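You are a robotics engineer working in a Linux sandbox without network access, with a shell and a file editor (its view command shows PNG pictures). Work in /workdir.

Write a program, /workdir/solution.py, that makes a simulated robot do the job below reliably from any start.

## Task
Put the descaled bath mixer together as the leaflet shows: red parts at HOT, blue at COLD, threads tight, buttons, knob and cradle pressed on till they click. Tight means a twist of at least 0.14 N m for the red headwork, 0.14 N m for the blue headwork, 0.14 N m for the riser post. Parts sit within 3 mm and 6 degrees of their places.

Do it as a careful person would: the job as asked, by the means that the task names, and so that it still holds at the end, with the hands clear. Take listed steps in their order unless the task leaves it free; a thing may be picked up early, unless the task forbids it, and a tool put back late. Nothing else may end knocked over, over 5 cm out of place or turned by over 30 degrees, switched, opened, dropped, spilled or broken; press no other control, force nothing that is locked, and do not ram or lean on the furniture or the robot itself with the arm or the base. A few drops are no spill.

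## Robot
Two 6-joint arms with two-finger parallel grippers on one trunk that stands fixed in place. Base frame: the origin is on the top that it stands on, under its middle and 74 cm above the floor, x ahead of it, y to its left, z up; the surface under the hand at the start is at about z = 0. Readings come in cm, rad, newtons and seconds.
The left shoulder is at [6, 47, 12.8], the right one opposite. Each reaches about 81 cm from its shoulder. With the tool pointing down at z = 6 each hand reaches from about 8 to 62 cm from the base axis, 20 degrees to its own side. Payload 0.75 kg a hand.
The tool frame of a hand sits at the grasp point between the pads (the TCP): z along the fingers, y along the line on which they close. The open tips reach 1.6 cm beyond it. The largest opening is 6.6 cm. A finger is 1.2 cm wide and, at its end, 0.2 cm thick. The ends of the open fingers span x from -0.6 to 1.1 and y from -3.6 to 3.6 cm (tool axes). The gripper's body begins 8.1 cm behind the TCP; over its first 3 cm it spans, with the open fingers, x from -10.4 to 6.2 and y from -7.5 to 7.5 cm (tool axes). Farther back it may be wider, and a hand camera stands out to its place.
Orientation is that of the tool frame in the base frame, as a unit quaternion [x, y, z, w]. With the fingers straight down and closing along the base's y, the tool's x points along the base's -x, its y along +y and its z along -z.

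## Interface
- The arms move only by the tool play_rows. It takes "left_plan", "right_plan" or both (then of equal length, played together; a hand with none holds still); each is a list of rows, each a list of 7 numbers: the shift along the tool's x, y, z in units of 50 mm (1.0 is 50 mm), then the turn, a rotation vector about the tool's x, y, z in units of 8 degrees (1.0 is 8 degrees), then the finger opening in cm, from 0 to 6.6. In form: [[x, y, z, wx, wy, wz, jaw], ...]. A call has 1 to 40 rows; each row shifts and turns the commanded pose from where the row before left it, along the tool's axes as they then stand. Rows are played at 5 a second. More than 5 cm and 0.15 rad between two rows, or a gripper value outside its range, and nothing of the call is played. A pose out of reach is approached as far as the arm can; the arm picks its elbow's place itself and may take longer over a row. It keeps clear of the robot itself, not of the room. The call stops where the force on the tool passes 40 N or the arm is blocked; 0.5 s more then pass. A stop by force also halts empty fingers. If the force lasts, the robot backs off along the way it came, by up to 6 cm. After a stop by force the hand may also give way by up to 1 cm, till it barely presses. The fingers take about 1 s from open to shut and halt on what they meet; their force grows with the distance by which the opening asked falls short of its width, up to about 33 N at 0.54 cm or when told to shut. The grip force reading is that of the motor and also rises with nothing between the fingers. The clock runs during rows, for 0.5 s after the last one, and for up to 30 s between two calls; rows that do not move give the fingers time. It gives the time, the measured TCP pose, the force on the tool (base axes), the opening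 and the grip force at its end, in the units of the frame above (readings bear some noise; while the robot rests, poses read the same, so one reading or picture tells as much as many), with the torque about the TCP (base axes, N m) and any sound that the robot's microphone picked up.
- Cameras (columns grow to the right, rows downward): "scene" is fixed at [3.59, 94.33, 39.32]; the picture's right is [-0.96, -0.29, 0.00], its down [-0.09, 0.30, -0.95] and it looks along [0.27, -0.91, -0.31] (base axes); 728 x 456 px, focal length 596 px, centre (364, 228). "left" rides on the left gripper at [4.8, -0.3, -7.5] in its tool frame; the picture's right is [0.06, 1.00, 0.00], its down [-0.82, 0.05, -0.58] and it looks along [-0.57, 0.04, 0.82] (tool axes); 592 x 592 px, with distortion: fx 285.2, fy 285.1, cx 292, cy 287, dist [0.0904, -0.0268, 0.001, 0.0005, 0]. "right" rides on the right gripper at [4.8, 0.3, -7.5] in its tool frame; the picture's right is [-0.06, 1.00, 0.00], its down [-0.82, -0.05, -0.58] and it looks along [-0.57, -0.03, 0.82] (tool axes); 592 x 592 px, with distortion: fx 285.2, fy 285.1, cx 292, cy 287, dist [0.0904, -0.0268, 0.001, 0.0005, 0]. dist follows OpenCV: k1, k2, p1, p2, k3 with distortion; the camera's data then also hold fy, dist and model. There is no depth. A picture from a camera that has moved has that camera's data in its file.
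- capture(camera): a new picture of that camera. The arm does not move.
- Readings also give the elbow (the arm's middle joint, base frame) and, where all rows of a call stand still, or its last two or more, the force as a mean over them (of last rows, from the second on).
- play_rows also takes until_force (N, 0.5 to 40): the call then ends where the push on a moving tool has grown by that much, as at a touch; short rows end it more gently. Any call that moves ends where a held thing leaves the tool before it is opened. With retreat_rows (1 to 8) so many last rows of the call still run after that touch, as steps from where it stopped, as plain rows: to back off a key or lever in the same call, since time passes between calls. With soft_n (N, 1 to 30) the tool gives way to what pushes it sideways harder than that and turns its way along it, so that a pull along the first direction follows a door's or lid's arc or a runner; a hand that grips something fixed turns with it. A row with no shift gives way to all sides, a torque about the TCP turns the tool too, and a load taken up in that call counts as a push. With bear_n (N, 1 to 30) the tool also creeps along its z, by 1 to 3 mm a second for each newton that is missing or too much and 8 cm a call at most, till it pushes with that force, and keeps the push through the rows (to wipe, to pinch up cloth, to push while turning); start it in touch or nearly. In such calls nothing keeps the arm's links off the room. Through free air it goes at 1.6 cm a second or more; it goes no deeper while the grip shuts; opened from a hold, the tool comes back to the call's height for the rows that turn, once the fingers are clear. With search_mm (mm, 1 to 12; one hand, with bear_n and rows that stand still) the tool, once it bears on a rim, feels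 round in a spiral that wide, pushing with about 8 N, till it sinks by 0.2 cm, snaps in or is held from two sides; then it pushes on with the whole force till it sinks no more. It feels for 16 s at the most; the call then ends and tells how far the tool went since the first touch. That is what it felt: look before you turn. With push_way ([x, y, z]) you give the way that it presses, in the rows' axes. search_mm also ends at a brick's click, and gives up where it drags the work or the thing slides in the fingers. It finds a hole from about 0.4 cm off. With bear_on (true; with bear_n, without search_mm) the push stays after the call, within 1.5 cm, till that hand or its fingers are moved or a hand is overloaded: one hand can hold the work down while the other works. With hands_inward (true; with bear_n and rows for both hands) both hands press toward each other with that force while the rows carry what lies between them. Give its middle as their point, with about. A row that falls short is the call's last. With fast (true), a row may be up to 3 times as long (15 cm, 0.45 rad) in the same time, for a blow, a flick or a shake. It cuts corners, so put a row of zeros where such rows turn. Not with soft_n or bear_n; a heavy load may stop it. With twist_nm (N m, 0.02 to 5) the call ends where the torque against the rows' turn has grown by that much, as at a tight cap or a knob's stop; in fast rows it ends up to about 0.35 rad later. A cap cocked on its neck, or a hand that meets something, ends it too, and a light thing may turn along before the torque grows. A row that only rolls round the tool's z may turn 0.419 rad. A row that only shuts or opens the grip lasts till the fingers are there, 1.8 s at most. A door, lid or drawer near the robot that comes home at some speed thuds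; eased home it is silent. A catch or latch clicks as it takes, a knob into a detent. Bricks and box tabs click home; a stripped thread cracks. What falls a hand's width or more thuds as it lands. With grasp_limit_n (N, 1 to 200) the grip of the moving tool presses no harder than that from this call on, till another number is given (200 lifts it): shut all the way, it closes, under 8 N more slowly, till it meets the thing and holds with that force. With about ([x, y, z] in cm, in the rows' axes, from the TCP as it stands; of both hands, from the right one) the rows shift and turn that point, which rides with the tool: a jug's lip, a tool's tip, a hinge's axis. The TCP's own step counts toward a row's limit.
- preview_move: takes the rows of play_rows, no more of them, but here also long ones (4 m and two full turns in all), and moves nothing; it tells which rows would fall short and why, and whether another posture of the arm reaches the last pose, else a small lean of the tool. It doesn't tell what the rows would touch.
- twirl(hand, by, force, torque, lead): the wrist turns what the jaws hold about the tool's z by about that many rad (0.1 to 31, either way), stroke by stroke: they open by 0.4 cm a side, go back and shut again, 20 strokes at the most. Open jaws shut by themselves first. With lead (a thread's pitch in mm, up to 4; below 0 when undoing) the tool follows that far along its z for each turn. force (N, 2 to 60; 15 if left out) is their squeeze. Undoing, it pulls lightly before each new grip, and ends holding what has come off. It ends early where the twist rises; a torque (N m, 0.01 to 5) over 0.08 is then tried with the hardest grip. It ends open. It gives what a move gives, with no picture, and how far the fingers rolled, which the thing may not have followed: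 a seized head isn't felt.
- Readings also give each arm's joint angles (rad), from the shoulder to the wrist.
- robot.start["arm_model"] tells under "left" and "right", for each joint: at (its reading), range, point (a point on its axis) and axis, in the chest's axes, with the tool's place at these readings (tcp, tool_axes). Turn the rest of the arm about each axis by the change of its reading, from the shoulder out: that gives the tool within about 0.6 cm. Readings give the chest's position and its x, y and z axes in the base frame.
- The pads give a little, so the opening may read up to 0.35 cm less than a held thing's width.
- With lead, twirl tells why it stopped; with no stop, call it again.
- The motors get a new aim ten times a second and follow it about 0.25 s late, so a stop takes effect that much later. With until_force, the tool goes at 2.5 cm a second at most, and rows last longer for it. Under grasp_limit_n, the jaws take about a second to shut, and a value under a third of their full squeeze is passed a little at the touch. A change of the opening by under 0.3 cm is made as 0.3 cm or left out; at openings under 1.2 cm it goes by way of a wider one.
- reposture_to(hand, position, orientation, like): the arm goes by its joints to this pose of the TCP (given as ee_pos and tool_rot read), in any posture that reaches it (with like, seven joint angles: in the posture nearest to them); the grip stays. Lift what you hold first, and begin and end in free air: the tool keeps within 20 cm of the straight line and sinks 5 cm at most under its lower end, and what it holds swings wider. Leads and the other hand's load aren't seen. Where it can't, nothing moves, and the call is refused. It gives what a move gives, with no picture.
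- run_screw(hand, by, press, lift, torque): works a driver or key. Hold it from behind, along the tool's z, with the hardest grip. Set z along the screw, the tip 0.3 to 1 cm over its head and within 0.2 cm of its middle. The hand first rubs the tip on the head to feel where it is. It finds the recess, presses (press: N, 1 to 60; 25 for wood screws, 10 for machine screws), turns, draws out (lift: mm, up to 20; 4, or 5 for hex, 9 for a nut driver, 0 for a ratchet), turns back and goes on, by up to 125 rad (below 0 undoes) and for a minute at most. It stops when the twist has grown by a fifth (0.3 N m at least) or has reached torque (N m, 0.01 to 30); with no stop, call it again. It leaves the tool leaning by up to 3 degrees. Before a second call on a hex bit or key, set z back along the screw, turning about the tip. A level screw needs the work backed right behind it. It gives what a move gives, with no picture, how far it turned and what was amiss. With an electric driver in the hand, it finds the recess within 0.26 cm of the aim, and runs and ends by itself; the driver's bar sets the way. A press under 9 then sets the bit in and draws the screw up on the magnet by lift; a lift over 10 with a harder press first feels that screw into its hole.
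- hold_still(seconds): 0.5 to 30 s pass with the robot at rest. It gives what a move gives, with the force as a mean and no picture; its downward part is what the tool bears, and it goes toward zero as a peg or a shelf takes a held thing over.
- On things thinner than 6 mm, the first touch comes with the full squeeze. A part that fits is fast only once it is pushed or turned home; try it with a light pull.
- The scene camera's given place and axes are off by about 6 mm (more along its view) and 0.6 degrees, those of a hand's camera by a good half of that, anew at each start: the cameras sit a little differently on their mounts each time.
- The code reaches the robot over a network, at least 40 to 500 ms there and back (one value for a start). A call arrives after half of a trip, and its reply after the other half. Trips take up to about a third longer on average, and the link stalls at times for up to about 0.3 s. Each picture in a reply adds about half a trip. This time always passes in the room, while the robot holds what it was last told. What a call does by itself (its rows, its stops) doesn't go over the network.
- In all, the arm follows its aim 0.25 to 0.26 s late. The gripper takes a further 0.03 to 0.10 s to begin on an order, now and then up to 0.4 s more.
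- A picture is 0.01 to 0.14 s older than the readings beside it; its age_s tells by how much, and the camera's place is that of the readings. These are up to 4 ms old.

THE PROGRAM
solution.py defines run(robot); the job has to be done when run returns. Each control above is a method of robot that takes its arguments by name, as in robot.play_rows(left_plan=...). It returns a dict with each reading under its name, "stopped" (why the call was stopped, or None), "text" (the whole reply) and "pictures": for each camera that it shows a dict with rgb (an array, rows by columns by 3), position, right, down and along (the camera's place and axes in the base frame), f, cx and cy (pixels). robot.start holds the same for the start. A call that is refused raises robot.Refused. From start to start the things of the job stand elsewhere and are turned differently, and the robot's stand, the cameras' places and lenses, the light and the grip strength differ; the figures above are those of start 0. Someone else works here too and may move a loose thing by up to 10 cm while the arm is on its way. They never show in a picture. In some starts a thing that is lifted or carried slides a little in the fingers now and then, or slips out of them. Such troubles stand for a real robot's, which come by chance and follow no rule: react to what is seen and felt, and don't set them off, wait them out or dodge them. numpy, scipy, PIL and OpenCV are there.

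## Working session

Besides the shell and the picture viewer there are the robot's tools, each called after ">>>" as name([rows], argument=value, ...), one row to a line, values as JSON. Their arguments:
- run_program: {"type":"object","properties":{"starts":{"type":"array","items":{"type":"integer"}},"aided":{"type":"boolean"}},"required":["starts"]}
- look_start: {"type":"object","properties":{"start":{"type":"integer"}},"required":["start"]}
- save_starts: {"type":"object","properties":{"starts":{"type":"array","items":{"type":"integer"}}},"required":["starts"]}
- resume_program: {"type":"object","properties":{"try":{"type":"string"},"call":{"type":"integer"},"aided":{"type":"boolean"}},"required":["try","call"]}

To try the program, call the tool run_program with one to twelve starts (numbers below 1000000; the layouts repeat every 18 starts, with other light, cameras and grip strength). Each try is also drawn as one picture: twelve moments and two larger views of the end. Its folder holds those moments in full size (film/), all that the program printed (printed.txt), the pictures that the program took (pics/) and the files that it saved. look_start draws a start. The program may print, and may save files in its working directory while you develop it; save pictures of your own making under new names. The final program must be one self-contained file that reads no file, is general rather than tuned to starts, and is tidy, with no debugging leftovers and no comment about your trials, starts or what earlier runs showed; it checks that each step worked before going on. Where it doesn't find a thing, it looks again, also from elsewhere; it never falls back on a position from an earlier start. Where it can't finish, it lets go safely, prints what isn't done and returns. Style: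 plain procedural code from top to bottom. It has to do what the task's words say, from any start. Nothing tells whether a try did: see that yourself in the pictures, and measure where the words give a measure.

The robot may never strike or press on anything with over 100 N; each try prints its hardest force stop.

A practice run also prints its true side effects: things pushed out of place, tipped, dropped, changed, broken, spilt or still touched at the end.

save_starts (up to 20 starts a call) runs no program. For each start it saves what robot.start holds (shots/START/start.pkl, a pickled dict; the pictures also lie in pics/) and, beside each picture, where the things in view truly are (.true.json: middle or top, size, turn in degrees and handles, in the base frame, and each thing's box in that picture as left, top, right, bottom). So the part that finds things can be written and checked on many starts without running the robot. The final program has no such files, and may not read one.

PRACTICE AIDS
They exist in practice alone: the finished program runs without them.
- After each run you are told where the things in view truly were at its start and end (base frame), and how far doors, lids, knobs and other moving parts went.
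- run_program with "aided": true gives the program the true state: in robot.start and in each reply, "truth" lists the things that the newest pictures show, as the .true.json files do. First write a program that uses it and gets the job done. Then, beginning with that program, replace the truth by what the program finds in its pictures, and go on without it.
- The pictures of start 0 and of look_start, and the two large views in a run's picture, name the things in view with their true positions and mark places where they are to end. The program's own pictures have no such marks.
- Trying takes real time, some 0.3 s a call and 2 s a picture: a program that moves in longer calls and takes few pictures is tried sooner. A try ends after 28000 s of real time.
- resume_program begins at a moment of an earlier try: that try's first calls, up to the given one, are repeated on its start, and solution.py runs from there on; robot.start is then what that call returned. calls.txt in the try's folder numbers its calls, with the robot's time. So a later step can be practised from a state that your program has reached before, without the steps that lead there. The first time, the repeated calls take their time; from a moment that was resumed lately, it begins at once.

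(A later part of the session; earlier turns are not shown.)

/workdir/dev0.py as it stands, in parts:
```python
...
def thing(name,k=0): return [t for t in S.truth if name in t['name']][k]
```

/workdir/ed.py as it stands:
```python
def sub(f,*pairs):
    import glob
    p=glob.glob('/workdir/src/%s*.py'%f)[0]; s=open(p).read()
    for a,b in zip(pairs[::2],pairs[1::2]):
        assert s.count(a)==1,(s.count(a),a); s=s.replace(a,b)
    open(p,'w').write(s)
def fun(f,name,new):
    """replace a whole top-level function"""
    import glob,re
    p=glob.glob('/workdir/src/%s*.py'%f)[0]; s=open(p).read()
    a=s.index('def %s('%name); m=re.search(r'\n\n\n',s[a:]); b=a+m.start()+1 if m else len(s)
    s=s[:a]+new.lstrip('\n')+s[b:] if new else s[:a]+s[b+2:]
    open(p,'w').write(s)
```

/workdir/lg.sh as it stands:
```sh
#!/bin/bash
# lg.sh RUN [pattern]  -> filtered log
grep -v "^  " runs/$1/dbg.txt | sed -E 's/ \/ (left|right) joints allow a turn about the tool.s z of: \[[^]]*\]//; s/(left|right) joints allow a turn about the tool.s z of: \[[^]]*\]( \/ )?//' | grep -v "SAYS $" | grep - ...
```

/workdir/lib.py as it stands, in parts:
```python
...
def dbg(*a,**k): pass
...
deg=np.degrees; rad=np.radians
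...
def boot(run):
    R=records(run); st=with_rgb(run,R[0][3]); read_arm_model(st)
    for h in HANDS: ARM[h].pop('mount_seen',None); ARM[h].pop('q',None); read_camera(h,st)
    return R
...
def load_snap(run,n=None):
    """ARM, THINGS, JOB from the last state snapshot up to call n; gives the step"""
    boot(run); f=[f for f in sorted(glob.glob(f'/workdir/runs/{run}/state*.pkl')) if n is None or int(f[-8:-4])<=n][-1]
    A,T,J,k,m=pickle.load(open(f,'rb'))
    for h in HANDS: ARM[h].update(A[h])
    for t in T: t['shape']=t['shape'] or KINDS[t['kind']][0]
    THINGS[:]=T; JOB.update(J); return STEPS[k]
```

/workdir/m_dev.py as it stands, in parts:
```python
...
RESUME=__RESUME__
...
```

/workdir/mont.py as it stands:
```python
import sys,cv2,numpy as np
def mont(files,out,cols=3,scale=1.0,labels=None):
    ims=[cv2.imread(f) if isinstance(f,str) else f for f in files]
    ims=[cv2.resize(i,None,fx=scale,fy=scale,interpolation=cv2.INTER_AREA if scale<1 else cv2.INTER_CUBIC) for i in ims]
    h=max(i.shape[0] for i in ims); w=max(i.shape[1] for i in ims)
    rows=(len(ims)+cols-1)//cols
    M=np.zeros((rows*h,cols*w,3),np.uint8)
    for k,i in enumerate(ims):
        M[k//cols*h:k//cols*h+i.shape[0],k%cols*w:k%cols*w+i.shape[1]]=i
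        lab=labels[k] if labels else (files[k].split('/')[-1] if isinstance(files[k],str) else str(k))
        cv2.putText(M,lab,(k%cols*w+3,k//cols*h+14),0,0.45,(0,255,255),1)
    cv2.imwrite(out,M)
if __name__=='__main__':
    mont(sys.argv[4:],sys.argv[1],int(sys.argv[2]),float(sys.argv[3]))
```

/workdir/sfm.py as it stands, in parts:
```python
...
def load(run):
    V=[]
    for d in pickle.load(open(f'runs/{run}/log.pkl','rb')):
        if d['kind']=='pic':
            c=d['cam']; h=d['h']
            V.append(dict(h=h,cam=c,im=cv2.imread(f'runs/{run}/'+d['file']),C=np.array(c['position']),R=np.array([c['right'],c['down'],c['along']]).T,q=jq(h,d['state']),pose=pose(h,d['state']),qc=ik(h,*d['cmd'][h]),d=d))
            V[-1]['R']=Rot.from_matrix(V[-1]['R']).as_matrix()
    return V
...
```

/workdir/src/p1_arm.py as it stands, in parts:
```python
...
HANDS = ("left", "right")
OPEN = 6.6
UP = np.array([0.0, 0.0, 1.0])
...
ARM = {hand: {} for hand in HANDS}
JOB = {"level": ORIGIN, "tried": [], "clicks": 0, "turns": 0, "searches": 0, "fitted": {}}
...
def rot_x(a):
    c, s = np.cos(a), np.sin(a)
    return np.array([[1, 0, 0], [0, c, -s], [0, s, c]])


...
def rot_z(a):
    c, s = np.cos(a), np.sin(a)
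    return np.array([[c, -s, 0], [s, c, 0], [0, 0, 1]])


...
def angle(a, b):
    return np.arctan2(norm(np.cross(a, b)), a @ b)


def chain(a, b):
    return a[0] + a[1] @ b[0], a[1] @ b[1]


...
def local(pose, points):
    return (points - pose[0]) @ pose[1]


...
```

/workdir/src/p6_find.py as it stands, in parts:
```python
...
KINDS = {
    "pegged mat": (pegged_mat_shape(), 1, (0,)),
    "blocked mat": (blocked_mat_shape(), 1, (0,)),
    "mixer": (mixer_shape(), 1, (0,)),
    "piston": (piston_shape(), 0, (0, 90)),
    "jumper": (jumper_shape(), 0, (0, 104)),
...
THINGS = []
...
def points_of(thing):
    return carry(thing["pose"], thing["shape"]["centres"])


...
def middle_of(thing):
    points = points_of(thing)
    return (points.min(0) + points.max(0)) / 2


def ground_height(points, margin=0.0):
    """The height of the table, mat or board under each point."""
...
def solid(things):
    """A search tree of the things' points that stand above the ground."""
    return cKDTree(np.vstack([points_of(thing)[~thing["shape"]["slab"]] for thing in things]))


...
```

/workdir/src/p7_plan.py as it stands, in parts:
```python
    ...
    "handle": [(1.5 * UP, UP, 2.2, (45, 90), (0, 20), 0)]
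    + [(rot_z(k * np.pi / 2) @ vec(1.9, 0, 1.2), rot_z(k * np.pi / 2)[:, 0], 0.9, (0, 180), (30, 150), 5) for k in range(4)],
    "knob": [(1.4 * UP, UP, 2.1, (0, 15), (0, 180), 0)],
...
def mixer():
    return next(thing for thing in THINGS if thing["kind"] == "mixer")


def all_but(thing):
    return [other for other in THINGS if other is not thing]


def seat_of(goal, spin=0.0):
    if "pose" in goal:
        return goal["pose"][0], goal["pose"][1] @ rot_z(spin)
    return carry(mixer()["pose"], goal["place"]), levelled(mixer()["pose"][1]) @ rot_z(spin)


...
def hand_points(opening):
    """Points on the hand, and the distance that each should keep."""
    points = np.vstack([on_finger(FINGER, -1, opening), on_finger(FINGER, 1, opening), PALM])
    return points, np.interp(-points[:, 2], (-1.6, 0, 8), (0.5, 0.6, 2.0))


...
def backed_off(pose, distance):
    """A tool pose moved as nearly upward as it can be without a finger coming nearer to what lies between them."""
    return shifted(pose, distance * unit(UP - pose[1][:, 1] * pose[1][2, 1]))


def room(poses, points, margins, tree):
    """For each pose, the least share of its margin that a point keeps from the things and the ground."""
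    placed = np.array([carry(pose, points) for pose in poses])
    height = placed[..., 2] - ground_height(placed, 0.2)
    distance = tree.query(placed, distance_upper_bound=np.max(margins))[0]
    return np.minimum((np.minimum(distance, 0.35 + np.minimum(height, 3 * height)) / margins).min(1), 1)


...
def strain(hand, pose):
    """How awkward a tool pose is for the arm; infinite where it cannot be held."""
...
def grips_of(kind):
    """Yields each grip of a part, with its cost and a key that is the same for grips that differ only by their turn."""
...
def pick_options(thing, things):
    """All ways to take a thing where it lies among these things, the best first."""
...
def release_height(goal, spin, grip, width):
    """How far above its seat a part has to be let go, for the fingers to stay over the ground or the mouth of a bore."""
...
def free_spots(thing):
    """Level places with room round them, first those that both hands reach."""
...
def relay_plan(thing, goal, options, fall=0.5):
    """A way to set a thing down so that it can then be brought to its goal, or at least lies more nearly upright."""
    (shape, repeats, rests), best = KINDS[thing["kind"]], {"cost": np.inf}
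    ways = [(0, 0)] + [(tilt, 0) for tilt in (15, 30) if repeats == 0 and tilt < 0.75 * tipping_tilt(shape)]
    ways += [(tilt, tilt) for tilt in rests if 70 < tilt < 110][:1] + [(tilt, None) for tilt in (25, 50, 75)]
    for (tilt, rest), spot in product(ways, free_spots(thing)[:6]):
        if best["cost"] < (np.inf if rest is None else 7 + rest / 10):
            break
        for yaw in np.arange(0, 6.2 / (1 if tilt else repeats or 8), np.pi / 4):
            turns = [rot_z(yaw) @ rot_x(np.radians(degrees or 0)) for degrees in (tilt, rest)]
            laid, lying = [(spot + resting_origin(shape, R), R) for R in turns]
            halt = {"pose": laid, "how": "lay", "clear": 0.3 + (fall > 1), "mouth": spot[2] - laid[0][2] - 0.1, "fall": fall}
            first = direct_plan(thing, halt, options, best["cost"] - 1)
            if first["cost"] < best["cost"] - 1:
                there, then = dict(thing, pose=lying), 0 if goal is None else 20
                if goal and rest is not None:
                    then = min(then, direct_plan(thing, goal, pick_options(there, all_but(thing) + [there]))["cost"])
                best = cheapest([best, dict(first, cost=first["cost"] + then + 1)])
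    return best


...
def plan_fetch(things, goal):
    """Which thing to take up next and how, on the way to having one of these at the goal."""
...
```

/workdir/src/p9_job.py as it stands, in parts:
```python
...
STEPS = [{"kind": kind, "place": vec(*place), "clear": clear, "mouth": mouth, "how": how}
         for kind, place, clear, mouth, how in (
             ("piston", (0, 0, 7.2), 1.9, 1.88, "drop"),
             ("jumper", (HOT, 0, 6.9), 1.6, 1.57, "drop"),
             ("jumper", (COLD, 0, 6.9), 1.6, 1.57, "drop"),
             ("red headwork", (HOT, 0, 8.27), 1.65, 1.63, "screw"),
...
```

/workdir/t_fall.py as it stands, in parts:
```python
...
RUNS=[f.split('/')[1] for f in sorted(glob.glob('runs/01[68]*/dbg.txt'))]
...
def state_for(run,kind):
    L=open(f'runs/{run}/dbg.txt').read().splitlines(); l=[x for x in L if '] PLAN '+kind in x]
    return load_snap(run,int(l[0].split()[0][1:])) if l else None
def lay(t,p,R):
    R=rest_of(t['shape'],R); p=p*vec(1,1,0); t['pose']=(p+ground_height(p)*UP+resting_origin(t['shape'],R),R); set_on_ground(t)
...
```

```bash
cd /workdir && grep -n "^KINDS" -A16 src/p6_find.py src/p5_fit.py | cut -c1-200; grep -n "def resting_origin" -A8 src/*.py | cut -c1-200; python3 - <<'E'
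from ed import *
sub('p7','0.9, (0, 180), (30, 150), 5) for k in range(4)]','0.9, (90 * k % 180, 180), (30, 150), 5)\n       for k in range(4)]')
sub('p7','''    ways += [(tilt, tilt) for tilt in rests if 70 < tilt < 110][:1] + [(tilt, None) for tilt in (25, 50, 75)]
''','''    ways += [(tilt, tilt) for tilt in rests if 70 < tilt < 110][:1]
    ways += [(tilt, None) for tilt in (25, 50, 75, np.degrees(angle(thing["pose"][1][:, 2], UP)))]
''')
sub('p7','or at least lies more nearly upright.','or at least lies more upright or more freely.')
E
(timeout 560 python3 t_fall.py 8 handle:180 cradle:180 > a.txt 2>&1 &  timeout 560 python3 t_fall.py 8 red_button:180 cradle:75 > b.txt 2>&1; wait); cat a.txt b.txt
```

```text
src/p6_find.py:20:KINDS = {
src/p6_find.py-21-    "pegged mat": (pegged_mat_shape(), 1, (0,)),
src/p6_find.py-22-    "blocked mat": (blocked_mat_shape(), 1, (0,)),
src/p6_find.py-23-    "mixer": (mixer_shape(), 1, (0,)),
src/p6_find.py-24-    "piston": (piston_shape(), 0, (0, 90)),
src/p6_find.py-25-    "jumper": (jumper_shape(), 0, (0, 104)),
src/p6_find.py-26-    "red headwork": (headwork_shape(RED), 6, (0, 90, 100)),
src/p6_find.py-27-    "blue headwork": (headwork_shape(BLUE), 6, (0, 90, 100)),
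src/p6_find.py-28-    "shroud": (shroud_shape(), 0, (0, 96, 180)),
src/p6_find.py-29-    "handle": (handle_shape(), 4, (0, 180)),
src/p6_find.py-30-    "knob": (knob_shape(), 0, (0, 90, 180)),
src/p6_find.py-31-    "red button": (button_shape(RED), 0, (0, 90, 180)),
src/p6_find.py-32-    "blue button": (button_shape(BLUE), 0, (0, 90, 180)),
src/p6_find.py-33-    "riser": (riser_shape(), 0, (0, 96)),
src/p6_find.py-34-    "cradle": (cradle_shape(), 2, (0, 75, 180)),
src/p6_find.py-35-    "handset": (handset_shape(), 1, (0, 60, -60))}
src/p6_find.py-36-SLABS = ("pegged mat", "blocked mat", "mixer")
src/p6_find.py:152:def resting_origin(shape, R):
src/p6_find.py-153-    """Where a shape's origin is when it rests in this turn with its middle over the frame's origin."""
src/p6_find.py-154-    points = shape["centres"] @ R.T
src/p6_find.py-155-    return -np.r_[(points.min(0) + points.max(0))[:2] / 2, (shape["quads"] @ R[2]).min()]
src/p6_find.py-156-
src/p6_find.py-157-
src/p6_find.py-158-def template(shape, R):
src/p6_find.py-159-    """For a shape resting in this turn: its origin, and the cells (level, x, y, stuff) on it and round it."""
src/p6_find.py-160-    points, normals, origin = shape["centres"] @ R.T, shape["normals"] @ R.T, resting_origin(shape, R)
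handle 135 [22. 16.  1.] d1.9 t180 35.1 (4, 0.35, -50)>75 | t0 0.5 10s 
handle 1021 [ 37. -27.   2.] d1.2 t180 30.4 (1, 0.35, -60)>75 | t0 0.5 8s 
handle 134 [ 14. -13.   1.] d3.8 t180 30.5 (4, 0.35, -60)>75 | t0 0.5 6s 
handle 197 [44.  2.  3.] d0.9 t180 inf 1s FAIL
handle 130 [ 27. -15.   1.] d1.1 t180 30.3 (1, 0.35, -60)>75 | t0 0.5 5s 
handle 1021 [22. 10.  1.] d4.6 t180 35.3 (4, 0.35, -50)>75 | t0 0.5 5s 
handle 131 [37.  0.  3.] d0.5 t180 inf 1s FAIL
handle 121 [31.  7.  3.] d1.5 t180 inf 1s FAIL
cradle 135 [ 22. -12.   2.] d6.8 t180 15.8 (1, 0.35, -130)>75 | t69 8.3 24s 
cradle 1021 [25.  1.  2.] d0.6 t180 16.7 (1, 0.35, -130)>75 | t69 8.3 26s 
cradle 121 [ 28. -13.   2.] d6.3 t180 16.8 (1, 0.35, -130)>75 | t69 8.3 25s 
cradle 196 [ 45. -11.   2.] d1.1 t180 22.6 (1, 0, 180)>180 | t180 22.6 (1, 0, 180)>180 | t180 22.6 (1, 0, 180)>180 | t180 22.6 (1, 0, 180)>180 25s FAIL
cradle 135 [ 29. -16.   3.] d3.8 t180 15.8 (1, 0.35, -130)>75 | t69 8.3 32s 
cradle 122 [ 29. -14.   2.] d1.6 t180 23.3 (1, 0.35, -140)>75 | t69 6.8 4s 
cradle 122 [ 21. -17.   2.] d5.6 t180 15.1 (1, 0.35, -130)>75 | t69 6.8 12s 
cradle 121 [26. -8.  2.] d5.5 t180 16.6 (1, 0.35, -130)>75 | t69 8.3 26s 
red button 135 [30. 19.  1.] d4.2 t180 24.6 (0, 0.35, -160)>180 | t180 14.2 (0, 0.35, -140)>90 | t89 1.4 20s 
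red button 1021 [19. 26.  2.] d5.9 t180 8.0 (0, 0.35, -140)>90 | t89 1.4 10s 
red button 134 [22. 18.  1.] d5.6 t180 14.2 (0, 0.35, -140)>90 | t89 1.5 16s 
red button 197 [25. 29.  1.] d5.7 t180 13.7 (0, 0.35, -140)>90 | t89 1.4 21s 
red button 135 [39. 15.  1.] d2.1 t180 inf 4s FAIL
red button 135 [15. 30.  1.] d7.8 t180 14.5 (0, 0.35, -140)>90 | t89 1.4 11s 
red button 130 [30. 18.  1.] d3.7 t180 23.6 (0, 0.35, -170)>180 | t180 14.0 (0, 0.35, -140)>90 | t89 1.4 20s 
red button 122 [14. 18.  1.] d9.2 t180 16.0 (0, 0.35, -140)>90 | t89 3.7 27s 
cradle 135 [ 36. -32.   3.] d0.5 t69 12.6 14s 
cradle 1021 [30. -4.  4.] d1.0 t69 inf 0s FAIL
cradle 133 [ 34. -28.   3.] d9.5 t69 9.1 15s 
cradle 133 [ 48. -14.   2.] d1.3 t69 inf 0s FAIL
cradle 130 [ 32. -23.   3.] d8.6 t69 8.6 13s 
cradle 1021 [ 35. -29.   3.] d6.9 t69 8.4 13s 
cradle 196 [ 42. -32.   3.] d2.9 t69 12.1 10s 
cradle 124 [ 35. -18.   3.] d5.0 t69 7.5 2s 
```

```bash
cd /workdir && cat > t_f2.py <<'E'
from t_fall import *
kind,tilt=sys.argv[2].split(':'); kind=kind.replace('_',' '); rng=np.random.default_rng(1)
for i in range(int(sys.argv[1])):
    run=RUNS[rng.integers(len(RUNS))]; goal=state_for(run,kind)
    if not goal: continue
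    JOB['tried']=[]; t=[t for t in THINGS if t['kind']==kind][0]; tr=solid(all_but(t)); a=middle_of(t); b=seat_of(goal)[0]
    while True:
        p=a+(b-a)*rng.random()+np.r_[rng.uniform(-12,8),rng.uniform(-8,8),0]; lay(t,p,rot_z(rng.uniform(0,6.28))@rot_x(rad(float(tilt)))); P=points_of(t)
        if tr.query(P)[0].min()>0.5 and (P[:,2]-ground_height(P)).min()>-0.05: break
    ops=pick_options(t,THINGS)
    print(run,'in mixer frame',local(mixer()['pose'],middle_of(t)),'yaw',deg(np.arctan2(*(mixer()['pose'][1].T@t['pose'][1])[[1,0],0])).round(),'mixer yaw',deg(np.arctan2(*mixer()['pose'][1][[1,0],0])).round(),len(ops),[(o['key'],round(o['cost'],1)) for o in ops[:4]])
    if not ops:
        tree=solid(THINGS); res=[]
        for option in grips_of(kind):
            at=chain(t['pose'],option['grip'])
            if at[1][2,2]>-0.3 or abs(at[1][2,1])>0.72: continue
            res.append((round(room([at,backed_off(at,1.5)],*hand_points(option['width']+0.9),tree).min(),2),round(room([backed_off(at,5)],*hand_points(OPEN),tree).min(),2),option['key'],[round(strain(h,at),1) for h in HANDS]))
        for r in sorted(res,reverse=True)[:6]: print('    ',*r)
E
python3 t_f2.py 8 handle:180 | sed 's/np.float64//g'; python3 t_f2.py 8 cradle:75 | sed 's/np.float64//g'; python3 t_f2.py 5 red_button:180 | sed 's/np.float64//g'
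```

```text
016_start135 in mixer frame [-14.97  -8.95   1.01] yaw -163.0 mixer yaw -85.0 26 [((4, 0.35, 90), (6.1)), ((4, 0.35, -90), (6.1)), ((4, 0.35, -80), (6.3)), ((4, 0.35, 80), (6.3))]
018_start1021 in mixer frame [31.2  -5.59  1.88] yaw -165.0 mixer yaw -76.0 24 [((1, 0.35, -90), (6.1)), ((1, 0.35, 90), (6.1)), ((1, 0.35, -80), (6.3)), ((1, 0.35, 80), (6.3))]
016_start134 in mixer frame [ -9.42 -22.56   1.04] yaw 113.0 mixer yaw -13.0 86 [((1, 0.35, -90), (6.1)), ((3, 0.35, 90), (6.1)), ((2, 0.35, -90), (6.1)), ((4, 0.35, 90), (6.1))]
018_start197 in mixer frame [1.17 3.4  3.09] yaw -11.0 mixer yaw -88.0 0 []
     0.91 1.0 (4, 0.35, 70) [inf, inf]
     0.47 1.0 (4, 0.35, 80) [inf, inf]
     0.32 1.0 (4, 0.35, -90) [inf, inf]
     0.28 1.0 (4, 0.35, 100) [(0.4), inf]
     0.28 1.0 (4, 0.35, 90) [inf, inf]
     0.28 1.0 (4, 0.35, 60) [inf, inf]
016_start130 in mixer frame [ 15.46 -12.51   1.04] yaw -97.0 mixer yaw -77.0 44 [((2, 0.35, -90), (6.1)), ((1, 0.35, 90), (6.1)), ((1, 0.35, -90), (6.1)), ((2, 0.35, 90), (6.2))]
018_start1021 in mixer frame [ -8.65 -11.47   0.86] yaw -118.0 mixer yaw -76.0 65 [((4, 0.35, -90), (6.1)), ((1, 0.35, -90), (6.1)), ((3, 0.35, 90), (6.1)), ((4, 0.35, 80), (6.2))]
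016_start131 in mixer frame [0.75 1.76 2.81] yaw -172.0 mixer yaw -94.0 0 []
     0.94 1.0 (2, 0.35, 60) [inf, inf]
     0.91 1.0 (2, 0.35, 70) [inf, inf]
     0.46 1.0 (2, 0.35, 50) [inf, inf]
     0.39 1.0 (2, 0.35, -80) [inf, inf]
     0.35 1.0 (2, 0, -80) [inf, inf]
     0.26 1.0 (2, 0.35, 80) [inf, inf]
016_start121 in mixer frame [-3.04 -3.26  2.95] yaw -14.0 mixer yaw -75.0 0 []
     0.39 0.13 (2, 0.35, 30) [(0.1), (0.1)]
     0.32 0.12 (2, 0.35, 40) [(0.1), (0.1)]
     0.23 0.08 (2, 0.35, -50) [(0.1), (0.1)]
     0.2 0.14 (2, 0.35, 50) [(0.1), (0.1)]
     0.15 0.11 (2, 0.35, 80) [(0.1), (0.4)]
     0.13 0.23 (3, 0, -100) [(0.1), (1.4)]
016_start135 in mixer frame [34.21  0.63  2.78] yaw -157.0 mixer yaw -85.0 2 [((1, 0.35, -90), (11.2)), ((1, 0, -90), (11.3))]
018_start1021 in mixer frame [ 7.09 -6.48  4.15] yaw 125.0 mixer yaw -76.0 0 []
     0.2 1.0 (1, 0, -130) [(0.3), (0.2)]
     0.18 1.0 (1, 0.35, 110) [(0.1), (0.1)]
     0.17 1.0 (1, 0.35, -80) [(0.4), (0.4)]
     0.17 1.0 (1, 0, 100) [(0.1), (0.1)]
     0.16 1.0 (1, 0.35, -110) [(0.1), (0.2)]
     0.16 0.35 (1, 0, 90) [(0.1), (0.1)]
016_start133 in mixer frame [23.99 -9.23  3.12] yaw -180.0 mixer yaw -80.0 10 [((1, 0.35, -110), (5.5)), ((1, 0.35, -120), (5.6)), ((1, 0.35, -100), (5.9)), ((1, 0, -110), (8.0))]
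016_start133 in mixer frame [13.04  6.73  2.32] yaw -20.0 mixer yaw -80.0 0 []
     0.18 1.0 (1, 0.35, -80) [inf, (0.2)]
     0.13 1.0 (1, 0.35, -60) [inf, (0.3)]
     0.13 0.01 (1, 0, -130) [inf, inf]
     0.11 0.18 (1, 0.35, 70) [inf, (0.1)]
     0.11 0.11 (1, 0, 70) [inf, (0.1)]
     0.11 0.02 (1, 0.35, -120) [inf, inf]
016_start130 in mixer frame [25.3  -8.53  2.67] yaw -51.0 mixer yaw -77.0 9 [((1, 0.35, -110), (5.0)), ((1, 0.35, -100), (5.4)), ((1, 0.35, -120), (5.4)), ((1, 0, -110), (7.5))]
018_start1021 in mixer frame [32.39 -7.27  2.98] yaw -35.0 mixer yaw -76.0 4 [((1, 0.35, -100), (5.4)), ((1, 0, -100), (9.7)), ((1, 0.35, -90), (10.7)), ((1, 0, -90), (10.7))]
018_start196 in mixer frame [18.63 23.96  3.14] yaw 28.0 mixer yaw -127.0 2 [((1, 0.35, -90), (10.7)), ((1, 0, -90), (10.8))]
016_start124 in mixer frame [12.3  11.41  2.91] yaw -69.0 mixer yaw -127.0 10 [((1, 0.35, -110), (5.5)), ((1, 0.35, -120), (5.6)), ((1, 0.35, -100), (5.9)), ((1, 0, -110), (8.0))]
016_start135 in mixer frame [-16.69  -1.15   0.76] yaw -78.0 mixer yaw -85.0 8 [((0, 0.35, -160), (3.0)), ((0, 0.35, -170), (3.5)), ((0, 0.35, -150), (3.7)), ((0, 0.35, -170), (4.8))]
018_start1021 in mixer frame [-24.38 -10.98   1.6 ] yaw -165.0 mixer yaw -77.0 144 [((0, 0.35, 180), (1.1)), ((0, 0.35, 180), (1.1)), ((0, 0.35, 180), (1.1)), ((0, 0.35, 180), (1.1))]
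016_start134 in mixer frame [-8.42  9.12  0.75] yaw 158.0 mixer yaw -13.0 49 [((0, 0.35, 180), (1.1)), ((0, 0.35, -170), (2.0)), ((0, 0.35, -170), (2.1)), ((0, 0.35, -170), (2.1))]
018_start197 in mixer frame [-26.29 -14.85   0.74] yaw -171.0 mixer yaw -88.0 38 [((0, 0.35, 180), (1.1)), ((0, 0.35, 180), (1.1)), ((0, 0.35, 180), (1.2)), ((0, 0.35, 180), (1.2))]
016_start135 in mixer frame [-12.32   7.31   0.71] yaw -81.0 mixer yaw -85.0 0 []
     0.29 0.89 (0, 0.35, 170) [(0.1), inf]
     0.15 0.59 (0, 0.35, 180) [(0.1), inf]
     0.14 0.08 (0, 0.35, 170) [(0.1), inf]
     0.11 0.74 (0, 0.35, 160) [(0.3), inf]
     0.11 0.53 (0, 0.35, 160) [(0.1), inf]
     0.11 0.24 (0, 0.35, 180) [(0.1), inf]
```

```bash
cd /workdir && cat > t_slip.py <<'E'
from lib import *
import re
for f in sorted(glob.glob('runs/01[0-9]*/dbg.txt')):
    run=f.split('/')[1]; L=[l for l in open(f).read().splitlines() if not l.startswith('  ')]
    for i,l in enumerate(L):
        if 'SETBACK' in l and ('left the tool' in l or 'slipped' in l):
            n=int(l.split()[0][1:]); plan=[x for x in L[:i] if '] PLAN' in x]; op=[x for x in L[:i] if '] opening' in x]; fo=[x for x in L[i:] if 'FOUND' in x]
            if not plan or not op: continue
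            sq=lambda s:re.sub(r' +',' ',s)
            try:
                load_snap(run,n); p=np.array([float(x) for x in fo[0].split('[')[2].split(']')[0].split()]); m=local(mixer()['pose'],p).round(1)
            except Exception as e: m=None
            print(run[:3]+'_'+run[9:],n,'calls after grip',n-int(op[-1].split()[0][1:]),sq(l.split('SETBACK')[1])[:19],'|',sq(plan[-1].split('PLAN')[1]),'|',sq(fo[0].split('FOUND')[1]) if fo else None,m)
E
python3 t_slip.py
```

```text
013_15 395 calls after grip 2  stopped in row 6 ( |  handle 2.49 handle relay right (0, 0, 0) [ 25.17 -20.99 1.8 ] |  handle [ 21.09 -11.53 0.95] 0.529 0.554 [ 10.  -15.7   0.7]
013_16 338 calls after grip 1  stopped in row 5 ( |  shroud 0.99 shroud direct left (0, 0, 30) [28.45 34.59 2.35] |  shroud [29.13 35.12 2.36] 0.432 0.52 [-27.6 -25.    2.2]
013_17 120 calls after grip 1  stopped in row 5 ( |  red headwork 1.57 red headwork direct left (1, 0, -80) [41.54 40.65 2.11] |  red headwork [41.31 40.86 2.05] 107 0.718 [-37.2   3.1   2. ]
013_17 198 calls after grip 1  stopped in row 5 ( |  blue headwork 1.5 blue headwork direct left (0, 0, 70) [42.39 23.11 2.1 ] |  blue headwork [42.18 22.79 2.23] 101 0.696 [-19.2   3.1   2.3]
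013_17 333 calls after grip 1  stopped in row 5 ( |  handle 1.96 handle relay right (0, 0, 0) [ 30.64 -31.07 1.8 ] |  handle [ 30.1 -31.5 1.85] 1.59 0.665 [ 34.4 -11.6   1.9]
013_17 590 calls after grip 1  stopped in row 5 ( |  cradle 3.53 cradle relay right (0, 0, 0) [ 38.87 -33.81 3.03] |  cradle [ 38.83 -33.81 3.08] 0.172 0.665 [37.3 -2.7  3.1]
013_25 143 calls after grip 37  stopped in row 3 ( |  red headwork 1.54 red headwork direct left (1, 0, -80) [42.64 19.83 2.11] |  handle [14.07 0.26 1.23] 1.26 0.659 [ -6.2 -24.7   1.3]
013_44 329 calls after grip 2  stopped in row 7 ( |  shroud 0.0643 shroud direct left (0, 0, 0) [33.71 31.91 2.35] |  shroud [31.94 18.84 1.59] 1.16 0.612 [ 0.3 12.7  1.6]
015_109 365 calls after grip 1  stopped in row 5 ( |  handle 0.469 handle direct left (0, 0, 0) [13.93 -0.26 1. ] |  handle [15.28 1.76 1.08] 0.158 0.598 [ -3.1 -18.    0.8]
016_122 220 calls after grip 1  stopped in row 5 ( |  blue headwork 1.43 blue headwork direct left (1, 0, -60) [34.6 28.08 2.11] |  blue headwork [34.76 28.05 2.31] 100 0.718 [ 9.6 29.6  2.3]
016_134 222 calls after grip 2  stopped in row 9 ( |  blue headwork 1.73 blue headwork direct left (1, 0, -90) [22.06 35.1 2.11] |  blue headwork [18.88 19.02 1.5 ] 100 0.739 [-12.4   9.8   1.5]
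016_135 637 calls after grip 1  stopped in row 5 ( |  handset 1.18 handset direct right (0, 0, 60) [ 39.97 -27.74 3.26] |  handset [ 39.4 -27.84 3.42] 7.26 0.673 [30.6  3.9  3.2]
018_194 222 calls after grip 1  stopped in row 5 ( |  blue headwork 1.44 blue headwork direct left (1, 0, -60) [34.6 28.04 2.11] |  blue headwork [34.62 28.01 2.38] 101 0.721 [ 9.3 29.7  2.2]
018_195 84 calls after grip 2  stopped in row 10  |  piston 1.26 piston direct left (1, 0, -20) [31.1 31.77 2.4 ] |  piston [33.51 3.12 3.07] 91.7 0.755 [-6.1 -4.9  3.1]
018_195 317 calls after grip 1  stopped in row 5 ( |  shroud 0.351 shroud direct left (0, 0, -10) [49.09 29.52 2.35] |  shroud [48.83 29.54 2.57] 0.678 0.689 [-33.8   8.    2.6]
018_204 587 calls after grip 2  stopped in row 4 ( |  handset 0.587 handset direct right (0, 0, -90) [ 38.14 -32.82 3.24] |  handset [ 37.11 -33.14 3.4 ] 7.14 0.704 [-2.3 33.9  3.4]
018_206 322 calls after grip 1  stopped in row 5 ( |  handle 2.31 handle direct right (0, 0.35, 20) [ 22.59 -15.33 1.8 ] |  handle [ 22.84 -15.54 1.93] 1.15 0.726 [  0.7 -22.6   2. ]
018_206 358 calls after grip 2  stopped in row 8 ( |  handle 2.73 handle direct right (0, 0.35, 20) [ 22.83 -15.52 1.8 ] |  handle [21.33 -4.96 1.01] 180 0.673 [ -3.5 -12.9   1. ]
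```

```bash
cd /workdir && cat build.py && python3 build.py m_dev.py runs/018_start206/state0367.pkl && tail -5 solution.py && sed -n 360,372p runs/018_start206/calls.txt | cut -c1-150
```

```text
"""build.py [main.py]  -> dev solution.py ; build.py final -> clean solution.py"""
import sys,glob,re,os
src=''.join(open(f).read() for f in sorted(glob.glob('/workdir/src/p*.py')))
if sys.argv[1:]==['final']:
    out=''.join(l for l in src.splitlines(True) if not l.rstrip().endswith('#DEV'))
else:
    main=open(sys.argv[1]).read().replace('__RESUME__',repr(os.path.abspath(sys.argv[2]) if len(sys.argv)>2 else None))
    out=("import os,sys\nos.environ['OMP_NUM_THREADS']=os.environ['OPENBLAS_NUM_THREADS']='1'\nsys.path.insert(0,'/workdir')\nfrom devhook import *\n"+src+'\ncv2.setNumThreads(1)\n'+main+
         "\n_run=run\ndef run(robot):\n    try: _run(Wrap(robot))\n    finally: dbg('END wall',round(time.time()-T0),'cpu',round(time.process_time()))\n")
compile(out,'solution.py','exec'); open('/workdir/solution.py','w').write(out); print('built',len(out.splitlines()),'lines')
built 2397 lines

_run=run
def run(robot):
    try: _run(Wrap(robot))
    finally: dbg('END wall',round(time.time()-T0),'cpu',round(time.process_time()))
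360 760.7 s play_rows
361 760.9 s capture
362 764.2 s play_rows
363 764.4 s capture
364 767.4 s play_rows
365 767.5 s capture
366 770.9 s play_rows
367 771.0 s capture
368 782.2 s play_rows
369 782.4 s capture
370 786.0 s play_rows
371 786.1 s capture
372 789.1 s play_rows
```

>>> resume_program(try="018_start206", call=367, aided=true)

```text
start 206: the program crashed; ended at 771 s after 0 calls; force stops 0; side effects: none; picture: runs/019_start206/film.png
truly, at the start (base frame, cm): bath mixer body middle [27.7, 4.2, 4.6], turned -16.0 degrees; washer jumper middle [40.4, 42.4, 2.3], turned -74.0 degrees; bell shroud middle [26.9, 45.2, 2.0], turned -53.0 degrees; washer jumper middle [36.4, 36.5, 2.3], turned -147.0 degrees; bell shroud middle [34.0, 31.9, 2.4], turned -93.0 degrees; diverter piston middle [39.9, 28.8, 2.4], turned 132.0 degrees; cross handle middle [22.7, -15.3, 1.8], turned -100.0 degrees; cross handle middle [21.2, -23.6, 1.8], turned -100.0 degrees; shower handset middle [35.1, -25.2, 3.4], turned -100.0 degrees; red headwork middle [45.2, 39.9, 2.1], turned 33.0 degrees; red index button middle [27.4, 29.9, 1.5], turned -73.0 degrees; blue headwork middle [22.3, 35.3, 2.1], turned 175.0 degrees; blue index button middle [20.6, 27.3, 0.7], turned -73.0 degrees; diverter knob middle [31.2, 26.4, 1.9], turned -93.0 degrees; riser post middle [28.9, -17.4, 6.2], turned -100.0 degrees; handset cradle middle [26.8, -28.8, 3.1], turned -100.0 degrees
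truly, at the end (base frame, cm): bath mixer body middle [27.7, 4.3, 4.6], turned -16.0 degrees; washer jumper middle [19.8, 8.9, 8.4], turned 135.0 degrees; bell shroud middle [37.1, 4.0, 10.1], turned 144.0 degrees; washer jumper middle [37.1, 4.1, 8.4], turned 77.0 degrees; bell shroud middle [19.8, 9.0, 10.1], turned -143.0 degrees; diverter piston middle [28.4, 6.5, 8.8], turned 104.0 degrees; cross handle middle [21.4, -5.0, 1.0], turned 178.0 degrees; cross handle middle [19.7, 9.0, 12.6], turned 74.0 degrees; shower handset middle [35.1, -25.2, 3.4], turned -100.0 degrees; red headwork middle [19.7, 9.0, 11.1], turned 18.0 degrees; red index button middle [27.4, 29.9, 1.5], turned -73.0 degrees; blue headwork middle [37.0, 4.1, 11.1], turned 70.0 degrees; blue index button middle [20.6, 27.3, 0.7], turned -73.0 degrees; diverter knob middle [31.2, 26.4, 1.9], turned -93.0 degrees; riser post middle [28.9, -17.4, 6.2], turned -100.0 degrees; handset cradle middle [26.8, -28.7, 3.1], turned -100.0 degrees
Traceback (most recent call last):
  File "solution.py", line 2396, in run
    try: _run(Wrap(robot))
         ~~~~^^^^^^^^^^^^^
  File "solution.py", line 2333, in run
    begin(robot)
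    ~~~~~^^^^^^^
  File "solution.py", line 374, in begin
    read_camera(hand, robot.start)
    ~~~~~~~~~~~^^^^^^^^^^^^^^^^^^^
  File "solution.py", line 402, in read_camera
    picture = start["pictures"][hand]
              ~~~~~~~~~~~~~~~~~^^^^^^
KeyError: 'left'
```

```bash
cd /workdir && sed -n '/^def read_camera/,/^def /p' src/p3_calib.py; sed -n '/^def make_view/,/^def /p' src/p3_calib.py; cat >> m_dev.py <<'E'
if RESUME:
    _read_camera=read_camera
    def read_camera(hand,start):
        d=os.path.dirname(RESUME); st=pickle.load(open(d+'/rec.pkl','rb'))[3]
        if hand not in start['pictures']: start=dict(st,pictures={c:dict(p,rgb=cv2.imread(d+'/'+p['file'])[:,:,::-1].copy()) for c,p in st['pictures'].items()})
        _read_camera(hand,start)
E
python3 build.py m_dev.py runs/018_start206/state0367.pkl
```

```text
def read_camera(hand, start):
    picture = start["pictures"][hand]
    height, width = picture["rgb"].shape[:2]
    K = np.array([[picture["f"], 0, picture["cx"]], [0, picture.get("fy", picture["f"]), picture["cy"]], [0, 0, 1]])
    ideal = K.copy()
    ideal[1, 1] = K[0, 0]
    maps = cv2.initUndistortRectifyMap(K, vec(*picture.get("dist", [0] * 5)), None, ideal, (width, height), cv2.CV_32FC1)
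    ARM[hand].update(
        mount=chain(inverse(read_pose(hand, start)), picture_pose(picture)), f=K[0, 0], centre=K[:2, 2], maps=maps,
        inside=(maps[0] > 2) & (maps[0] < width - 3) & (maps[1] > 2) & (maps[1] < height - 3))


def make_view(hand, picture, jaw):
def make_view(hand, picture, jaw):
    arm = ARM[hand]
    view = {"hand": hand, "jaw": jaw, "play": arm["play"].copy(),
            "q": solve(hand, chain(picture_pose(picture), inverse(arm["mount"]))),
            "rgb": cv2.remap(picture["rgb"], *arm["maps"], cv2.INTER_CUBIC, borderMode=cv2.BORDER_REPLICATE)}
    view["camera"] = expected_camera(view)
    return view


def expected_camera(view):
built 2403 lines
```

>>> resume_program(try="018_start206", call=367, aided=true)

```text
start 206: the program ran to its end; ended at 1785 s after 457 calls; force stops 0; side effects: none; picture: runs/020_start206/film.png
truly, at the start (base frame, cm): bath mixer body middle [27.7, 4.2, 4.6], turned -16.0 degrees; washer jumper middle [40.4, 42.4, 2.3], turned -74.0 degrees; bell shroud middle [26.9, 45.2, 2.0], turned -53.0 degrees; washer jumper middle [36.4, 36.5, 2.3], turned -147.0 degrees; bell shroud middle [34.0, 31.9, 2.4], turned -93.0 degrees; diverter piston middle [39.9, 28.8, 2.4], turned 132.0 degrees; cross handle middle [22.7, -15.3, 1.8], turned -100.0 degrees; cross handle middle [21.2, -23.6, 1.8], turned -100.0 degrees; shower handset middle [35.1, -25.2, 3.4], turned -100.0 degrees; red headwork middle [45.2, 39.9, 2.1], turned 33.0 degrees; red index button middle [27.4, 29.9, 1.5], turned -73.0 degrees; blue headwork middle [22.3, 35.3, 2.1], turned 175.0 degrees; blue index button middle [20.6, 27.3, 0.7], turned -73.0 degrees; diverter knob middle [31.2, 26.4, 1.9],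 turned -93.0 degrees; riser post middle [28.9, -17.4, 6.2], turned -100.0 degrees; handset cradle middle [26.8, -28.8, 3.1], turned -100.0 degrees
truly, at the end (base frame, cm): bath mixer body middle [27.8, 4.3, 4.6], turned -16.0 degrees; bell shroud middle [37.1, 4.1, 10.1], turned 144.0 degrees; bell shroud middle [19.8, 9.0, 10.1], turned -143.0 degrees; cross handle middle [37.1, 4.1, 12.6], turned -15.0 degrees; cross handle middle [19.8, 9.0, 12.6], turned 74.0 degrees; shower handset middle [27.0, 7.0, 19.8], turned -16.0 degrees; red index button middle [19.7, 9.0, 14.3], turned -107.0 degrees; blue index button middle [37.0, 4.1, 14.3], turned -149.0 degrees; diverter knob middle [26.9, 1.2, 9.3], turned -121.0 degrees; riser post middle [28.4, 6.6, 13.6], turned -107.0 degrees; handset cradle middle [28.4, 6.6, 20.0], turned -16.0 degrees; valve parts board middle [33.5, 33.5, 1.0], turned -93.0 degrees; shower parts board middle [27.7, -23.5, 2.2], turned -100.0 degrees; yellow t-shirt middle [51.8, -38.9, 3.1], its own corners (two of the hem, then the upper outer ends) [[48.5, -39.8, 0.9], [51.1, -40.6, 0.1], [57.1, -47.8, 0.1], [49.7, -28.8, 0.2]], the middle of its top edge [56.3, -37.5, 0.2], 22% lying open; orange towel middle [59.6, 46.3, 2.5], its own corners [[60.5, 54.3, 0.6], [49.8, 45.0, 1.5], [68.4, 40.7, 0.3], [56.7, 52.6, 5.2]], 24% lying open
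```

```bash
cd /workdir; ./lg.sh 020_start206 "PLAN|SETBACK|FOUND|TRUE take handle|opening|DONE|seated handset" 150 | head -70
```

```text
[8 788s] FOUND handle [21.31 -4.99  1.02] 179 0.689
[8 788s] PLAN handle 27.2 handle relay left (3, 0.35, 90) [21.31 -4.99  1.02]
[11 806s] TRUE take handle [ -3.49 -12.98   0.  ] tilt 180 yaw -166 mixer [27.7, 4.3, 4.6] -16
[14 810s] opening 1.03
[32 851s] FOUND handle [13.96 -1.82  1.01] 180 0.67
[32 851s] PLAN handle 27.2 handle relay left (2, 0.35, -90) [13.96 -1.82  1.01]
[35 869s] TRUE take handle [-11.39 -11.91   0.  ] tilt 180 yaw 106 mixer [27.7, 4.3, 4.6] -16
[40 876s] opening 1.01
[58 913s] FOUND handle [14.26 -1.82  1.1 ] 179 0.672
[58 913s] PLAN handle 27.2 handle relay right (3, 0.35, 90) [14.26 -1.82  1.02]
[60 923s] TRUE take handle [-11.1  -11.83   0.  ] tilt 180 yaw 106 mixer [27.7, 4.3, 4.6] -16
[63 928s] opening 1.01
[81 964s] FOUND handle [14.18 -1.86  1.05] 179 0.671
[81 964s] PLAN handle 32.6 handle relay right (3, 0.35, -60) [14.18 -1.86  1.02]
[87 981s] opening 1.01
[91 994s] SETBACK the part has moved in the fingers
[92 998s] REPLAN 24.8 False
[110 1043s] FOUND handle [ 12.01 -12.8    1.06] 0.733 0.667
[110 1043s] PLAN handle 2.32 handle direct left (0, 0, -10) [ 11.99 -12.8    1.  ]
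[113 1059s] TRUE take handle [-10.28 -23.04   0.  ] tilt 0 yaw -32 mixer [27.7, 4.3, 4.6] -16
[118 1066s] opening 2.24
[134 1088s] DONE 9 None
[134 1088s] PLAN knob 0.0731 knob direct left (0, 0, 0) [31.   26.34  1.9 ]
[140 1099s] opening 2.04
[153 1118s] DONE 10 None
[153 1118s] PLAN red button 0.0665 red button direct left (1, 0, 0) [27.23 29.84  1.5 ]
[158 1130s] opening 2
[170 1146s] DONE 11 None
[171 1146s] DONE 12 None
[171 1146s] PLAN blue button 0.414 blue button direct left (1, 0, -10) [20.36 27.18  0.7 ]
[176 1160s] opening 2.03
[189 1178s] DONE 13 None
[190 1178s] DONE 14 None
[190 1178s] PLAN riser 0.677 riser direct right (1, 0, -20) [ 28.82 -17.53   6.15]
[197 1198s] opening 1.29
[282 1346s] DONE 15 None
[282 1346s] PLAN cradle 1.23 cradle relay right (0, 0, 0) [ 26.77 -28.78   3.03]
[288 1362s] opening 1.76
[305 1394s] FOUND cradle [14.07 -4.07  2.36] 0.431 0.677
[305 1394s] PLAN cradle 0.124 cradle direct left (0, 0, 0) [14.1  -4.05  2.23]
[311 1414s] opening 1.76
[339 1455s] DONE 16 None
[339 1455s] PLAN handset 3.71 handset direct right (0, 0.35, 100) [ 35.7  -25.25   3.24]
[345 1472s] opening 2.12
[347 1476s] SETBACK stopped in row 4 (right hand): the held thing left the tool; the commanded pose is now the measured one
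[356 1493s] FOUND handset [ 35.57 -25.23   3.4 ] 4.46 0.746
[356 1493s] PLAN handset 3.92 handset direct right (0, 0.35, -110) [ 35.57 -25.23   3.23]
[361 1508s] opening 2.11
[363 1513s] SETBACK stopped in row 9 (right hand): the held thing left the tool; the commanded pose is now the measured one
[373 1536s] FOUND handset [ 34.43 -16.43   3.02] 9.47 0.735
[373 1536s] PLAN handset 3.54 handset direct right (0, 0.35, 100) [ 34.43 -16.43   3.  ]
[379 1551s] opening 2.11
[393 1576s] TRUE seated handset [ 0.05  0.12 20.86] tilt 9 yaw 0 mixer [27.8, 4.3, 4.6] -16
[402 1600s] FOUND handset [26.69  7.64 19.63] 8.97 0.733
[402 1600s] PLAN handset 0.319 handset direct left (0, 0, -90) [26.69  7.64 19.63]
[407 1637s] opening 2.12
[421 1656s] TRUE seated handset [ 0.4   0.01 20.86] tilt 8 yaw 0 mixer [27.8, 4.3, 4.6] -16
[429 1672s] FOUND handset [26.91  7.33 19.65] 7.67 0.737
[429 1672s] PLAN handset 0.976 handset direct left (0, 0, 110) [26.91  7.33 19.65]
[434 1716s] opening 2.12
[448 1735s] TRUE seated handset [ 0.27  0.07 20.86] tilt 0 yaw 0 mixer [27.8, 4.3, 4.6] -16
[456 1750s] FOUND handset [26.87  7.53 19.78] 0.546 0.73
[456 1750s] DONE 17 None
```

```bash
cd /workdir && python3 - <<'E'
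from ed import *
sub('p7','''            halt = {"pose": laid, "how": "lay", "clear": 0.3 + (fall > 1), "mouth": spot[2] - laid[0][2] - 0.1, "fall": fall}
''','''            halt = {"pose": laid, "how": "lay", "clear": 0.3 + (fall > 1), "mouth": spot[2] - laid[0][2] - 0.1, "fall": fall}
''','''            break
        for yaw in np.arange(0, 6.2 / (1 if tilt''','''            break
        fall = 2.0 if rest is None else fall
        for yaw in np.arange(0, 6.2 / (1 if tilt''')
E
cat > t_f3.py <<'E'
from t_fall import *
for n in (8,32,58,81):
    goal=load_snap('020_start206',n) if 0 else None
    boot('018_start206'); A,T,J,k,m=pickle.load(open('runs/020_start206/state%04d.pkl'%n,'rb'))
    for h in HANDS: ARM[h].update(A[h])
    for t in T: t['shape']=t['shape'] or KINDS[t['kind']][0]
    THINGS[:]=T; JOB.update(J); goal=STEPS[k]; JOB['tried']=[]
    t=[t for t in THINGS if t['kind']=='handle'][0]; t0=time.time()
    ops=pick_options(t,THINGS); print([(o['hand'][0],o['key'],round(float(o['cost']),1)) for o in ops if abs(abs(o['key'][2])-90)>=30])
    p=plan_fetch([t],goal); s=seat_of(p['goal'],p['spin']); print(n,p['cost'],p['key'],p['hand'],deg(angle(s[1][:,2],UP)),s[0],release_height(p['goal'],p['spin'],p['grip'],p['width']),time.time()-t0, np.array(free_spots(t)[:6]).tolist())
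E
python3 t_f3.py
```

```text
[('r', (3, 0.35, 60), 6.6), ('l', (3, 0.35, 60), 6.6), ('r', (3, 0.35, 50), 7.0), ('l', (3, 0.35, 50), 7.2), ('r', (1, 0.35, 120), 9.4), ('r', (1, 0.35, -120), 9.4), ('l', (1, 0.35, -120), 9.4), ('l', (1, 0.35, 120), 10.0), ('r', (4, 0.35, -120), 10.1), ('r', (4, 0.35, 120), 10.2), ('r', (2, 0.35, 60), 12.8)]
8 27.201947157568224 (3, 0.35, 90) left 179.03034785039407 [14.   -1.98  2.02] 0 4.702081680297852 [[14.0, -2.0, 0.0], [14.0, -10.0, 0.0], [32.0, -8.0, 0.0], [14.0, -18.0, 0.0], [22.0, 18.0, 0.0], [30.0, 16.0, 0.0]]
[('r', (4, 0.35, -120), 10.3), ('r', (2, 0.35, 120), 10.3), ('r', (4, 0.35, 120), 10.4), ('r', (1, 0.35, -120), 10.4), ('l', (1, 0.35, -120), 11.2), ('l', (2, 0.35, -120), 11.4), ('l', (2, 0.35, 120), 11.5), ('l', (4, 0.35, 120), 12.1), ('r', (3, 0.35, -120), 14.4), ('l', (3, 0.35, -120), 14.4)]
32 27.141509663059104 (4, 0.35, 90) left 179.60031935863694 [14.   -1.99  2.01] 0 3.7133424282073975 [[14.0, -2.0, 0.0], [14.0, -10.0, 0.0], [32.0, -8.0, 0.0], [14.0, -18.0, 0.0], [22.0, 18.0, 0.0], [30.0, 16.0, 0.0]]
[('r', (1, 0.35, -120), 10.0), ('r', (4, 0.35, -120), 10.3), ('r', (4, 0.35, 120), 10.4), ('l', (1, 0.35, -120), 10.8), ('l', (4, 0.35, 120), 12.8), ('r', (3, 0.35, -120), 13.1), ('l', (3, 0.35, -120), 13.1), ('r', (2, 0.35, 120), 13.9), ('l', (2, 0.35, 120), 14.7), ('l', (2, 0.35, -120), 15.4)]
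58 27.17952883287267 (4, 0.35, 90) left 178.79966512958129 [14.   -1.97  2.02] 0 3.557267665863037 [[14.0, -2.0, 0.0], [14.0, -10.0, 0.0], [32.0, -8.0, 0.0], [14.0, -18.0, 0.0], [22.0, 18.0, 0.0], [30.0, 16.0, 0.0]]
[('r', (3, 0.35, -60), 8.7), ('r', (1, 0.35, -120), 9.5), ('l', (1, 0.35, -120), 9.6), ('r', (1, 0.35, 120), 9.9), ('r', (3, 0.35, -120), 9.9), ('l', (1, 0.35, 120), 10.1), ('r', (2, 0.35, -120), 10.2), ('l', (3, 0.35, -120), 10.3), ('r', (3, 0.35, 60), 10.8), ('l', (2, 0.35, -120), 11.0), ('r', (3, 0.35, 120), 11.2), ('r', (2, 0.35, 120), 11.3), ('r', (3, 0.35, 50), 12.3), ('r', (3, 0.35, 40), 13.0)]
81 32.63248698611911 (3, 0.35, -60) right 75.0 [14.   -3.03  2.47] 0 2.9932854175567627 [[14.0, -2.0, 0.0], [14.0, -10.0, 0.0], [32.0, -8.0, 0.0], [14.0, -18.0, 0.0], [22.0, 18.0, 0.0], [30.0, 16.0, 0.0]]
```

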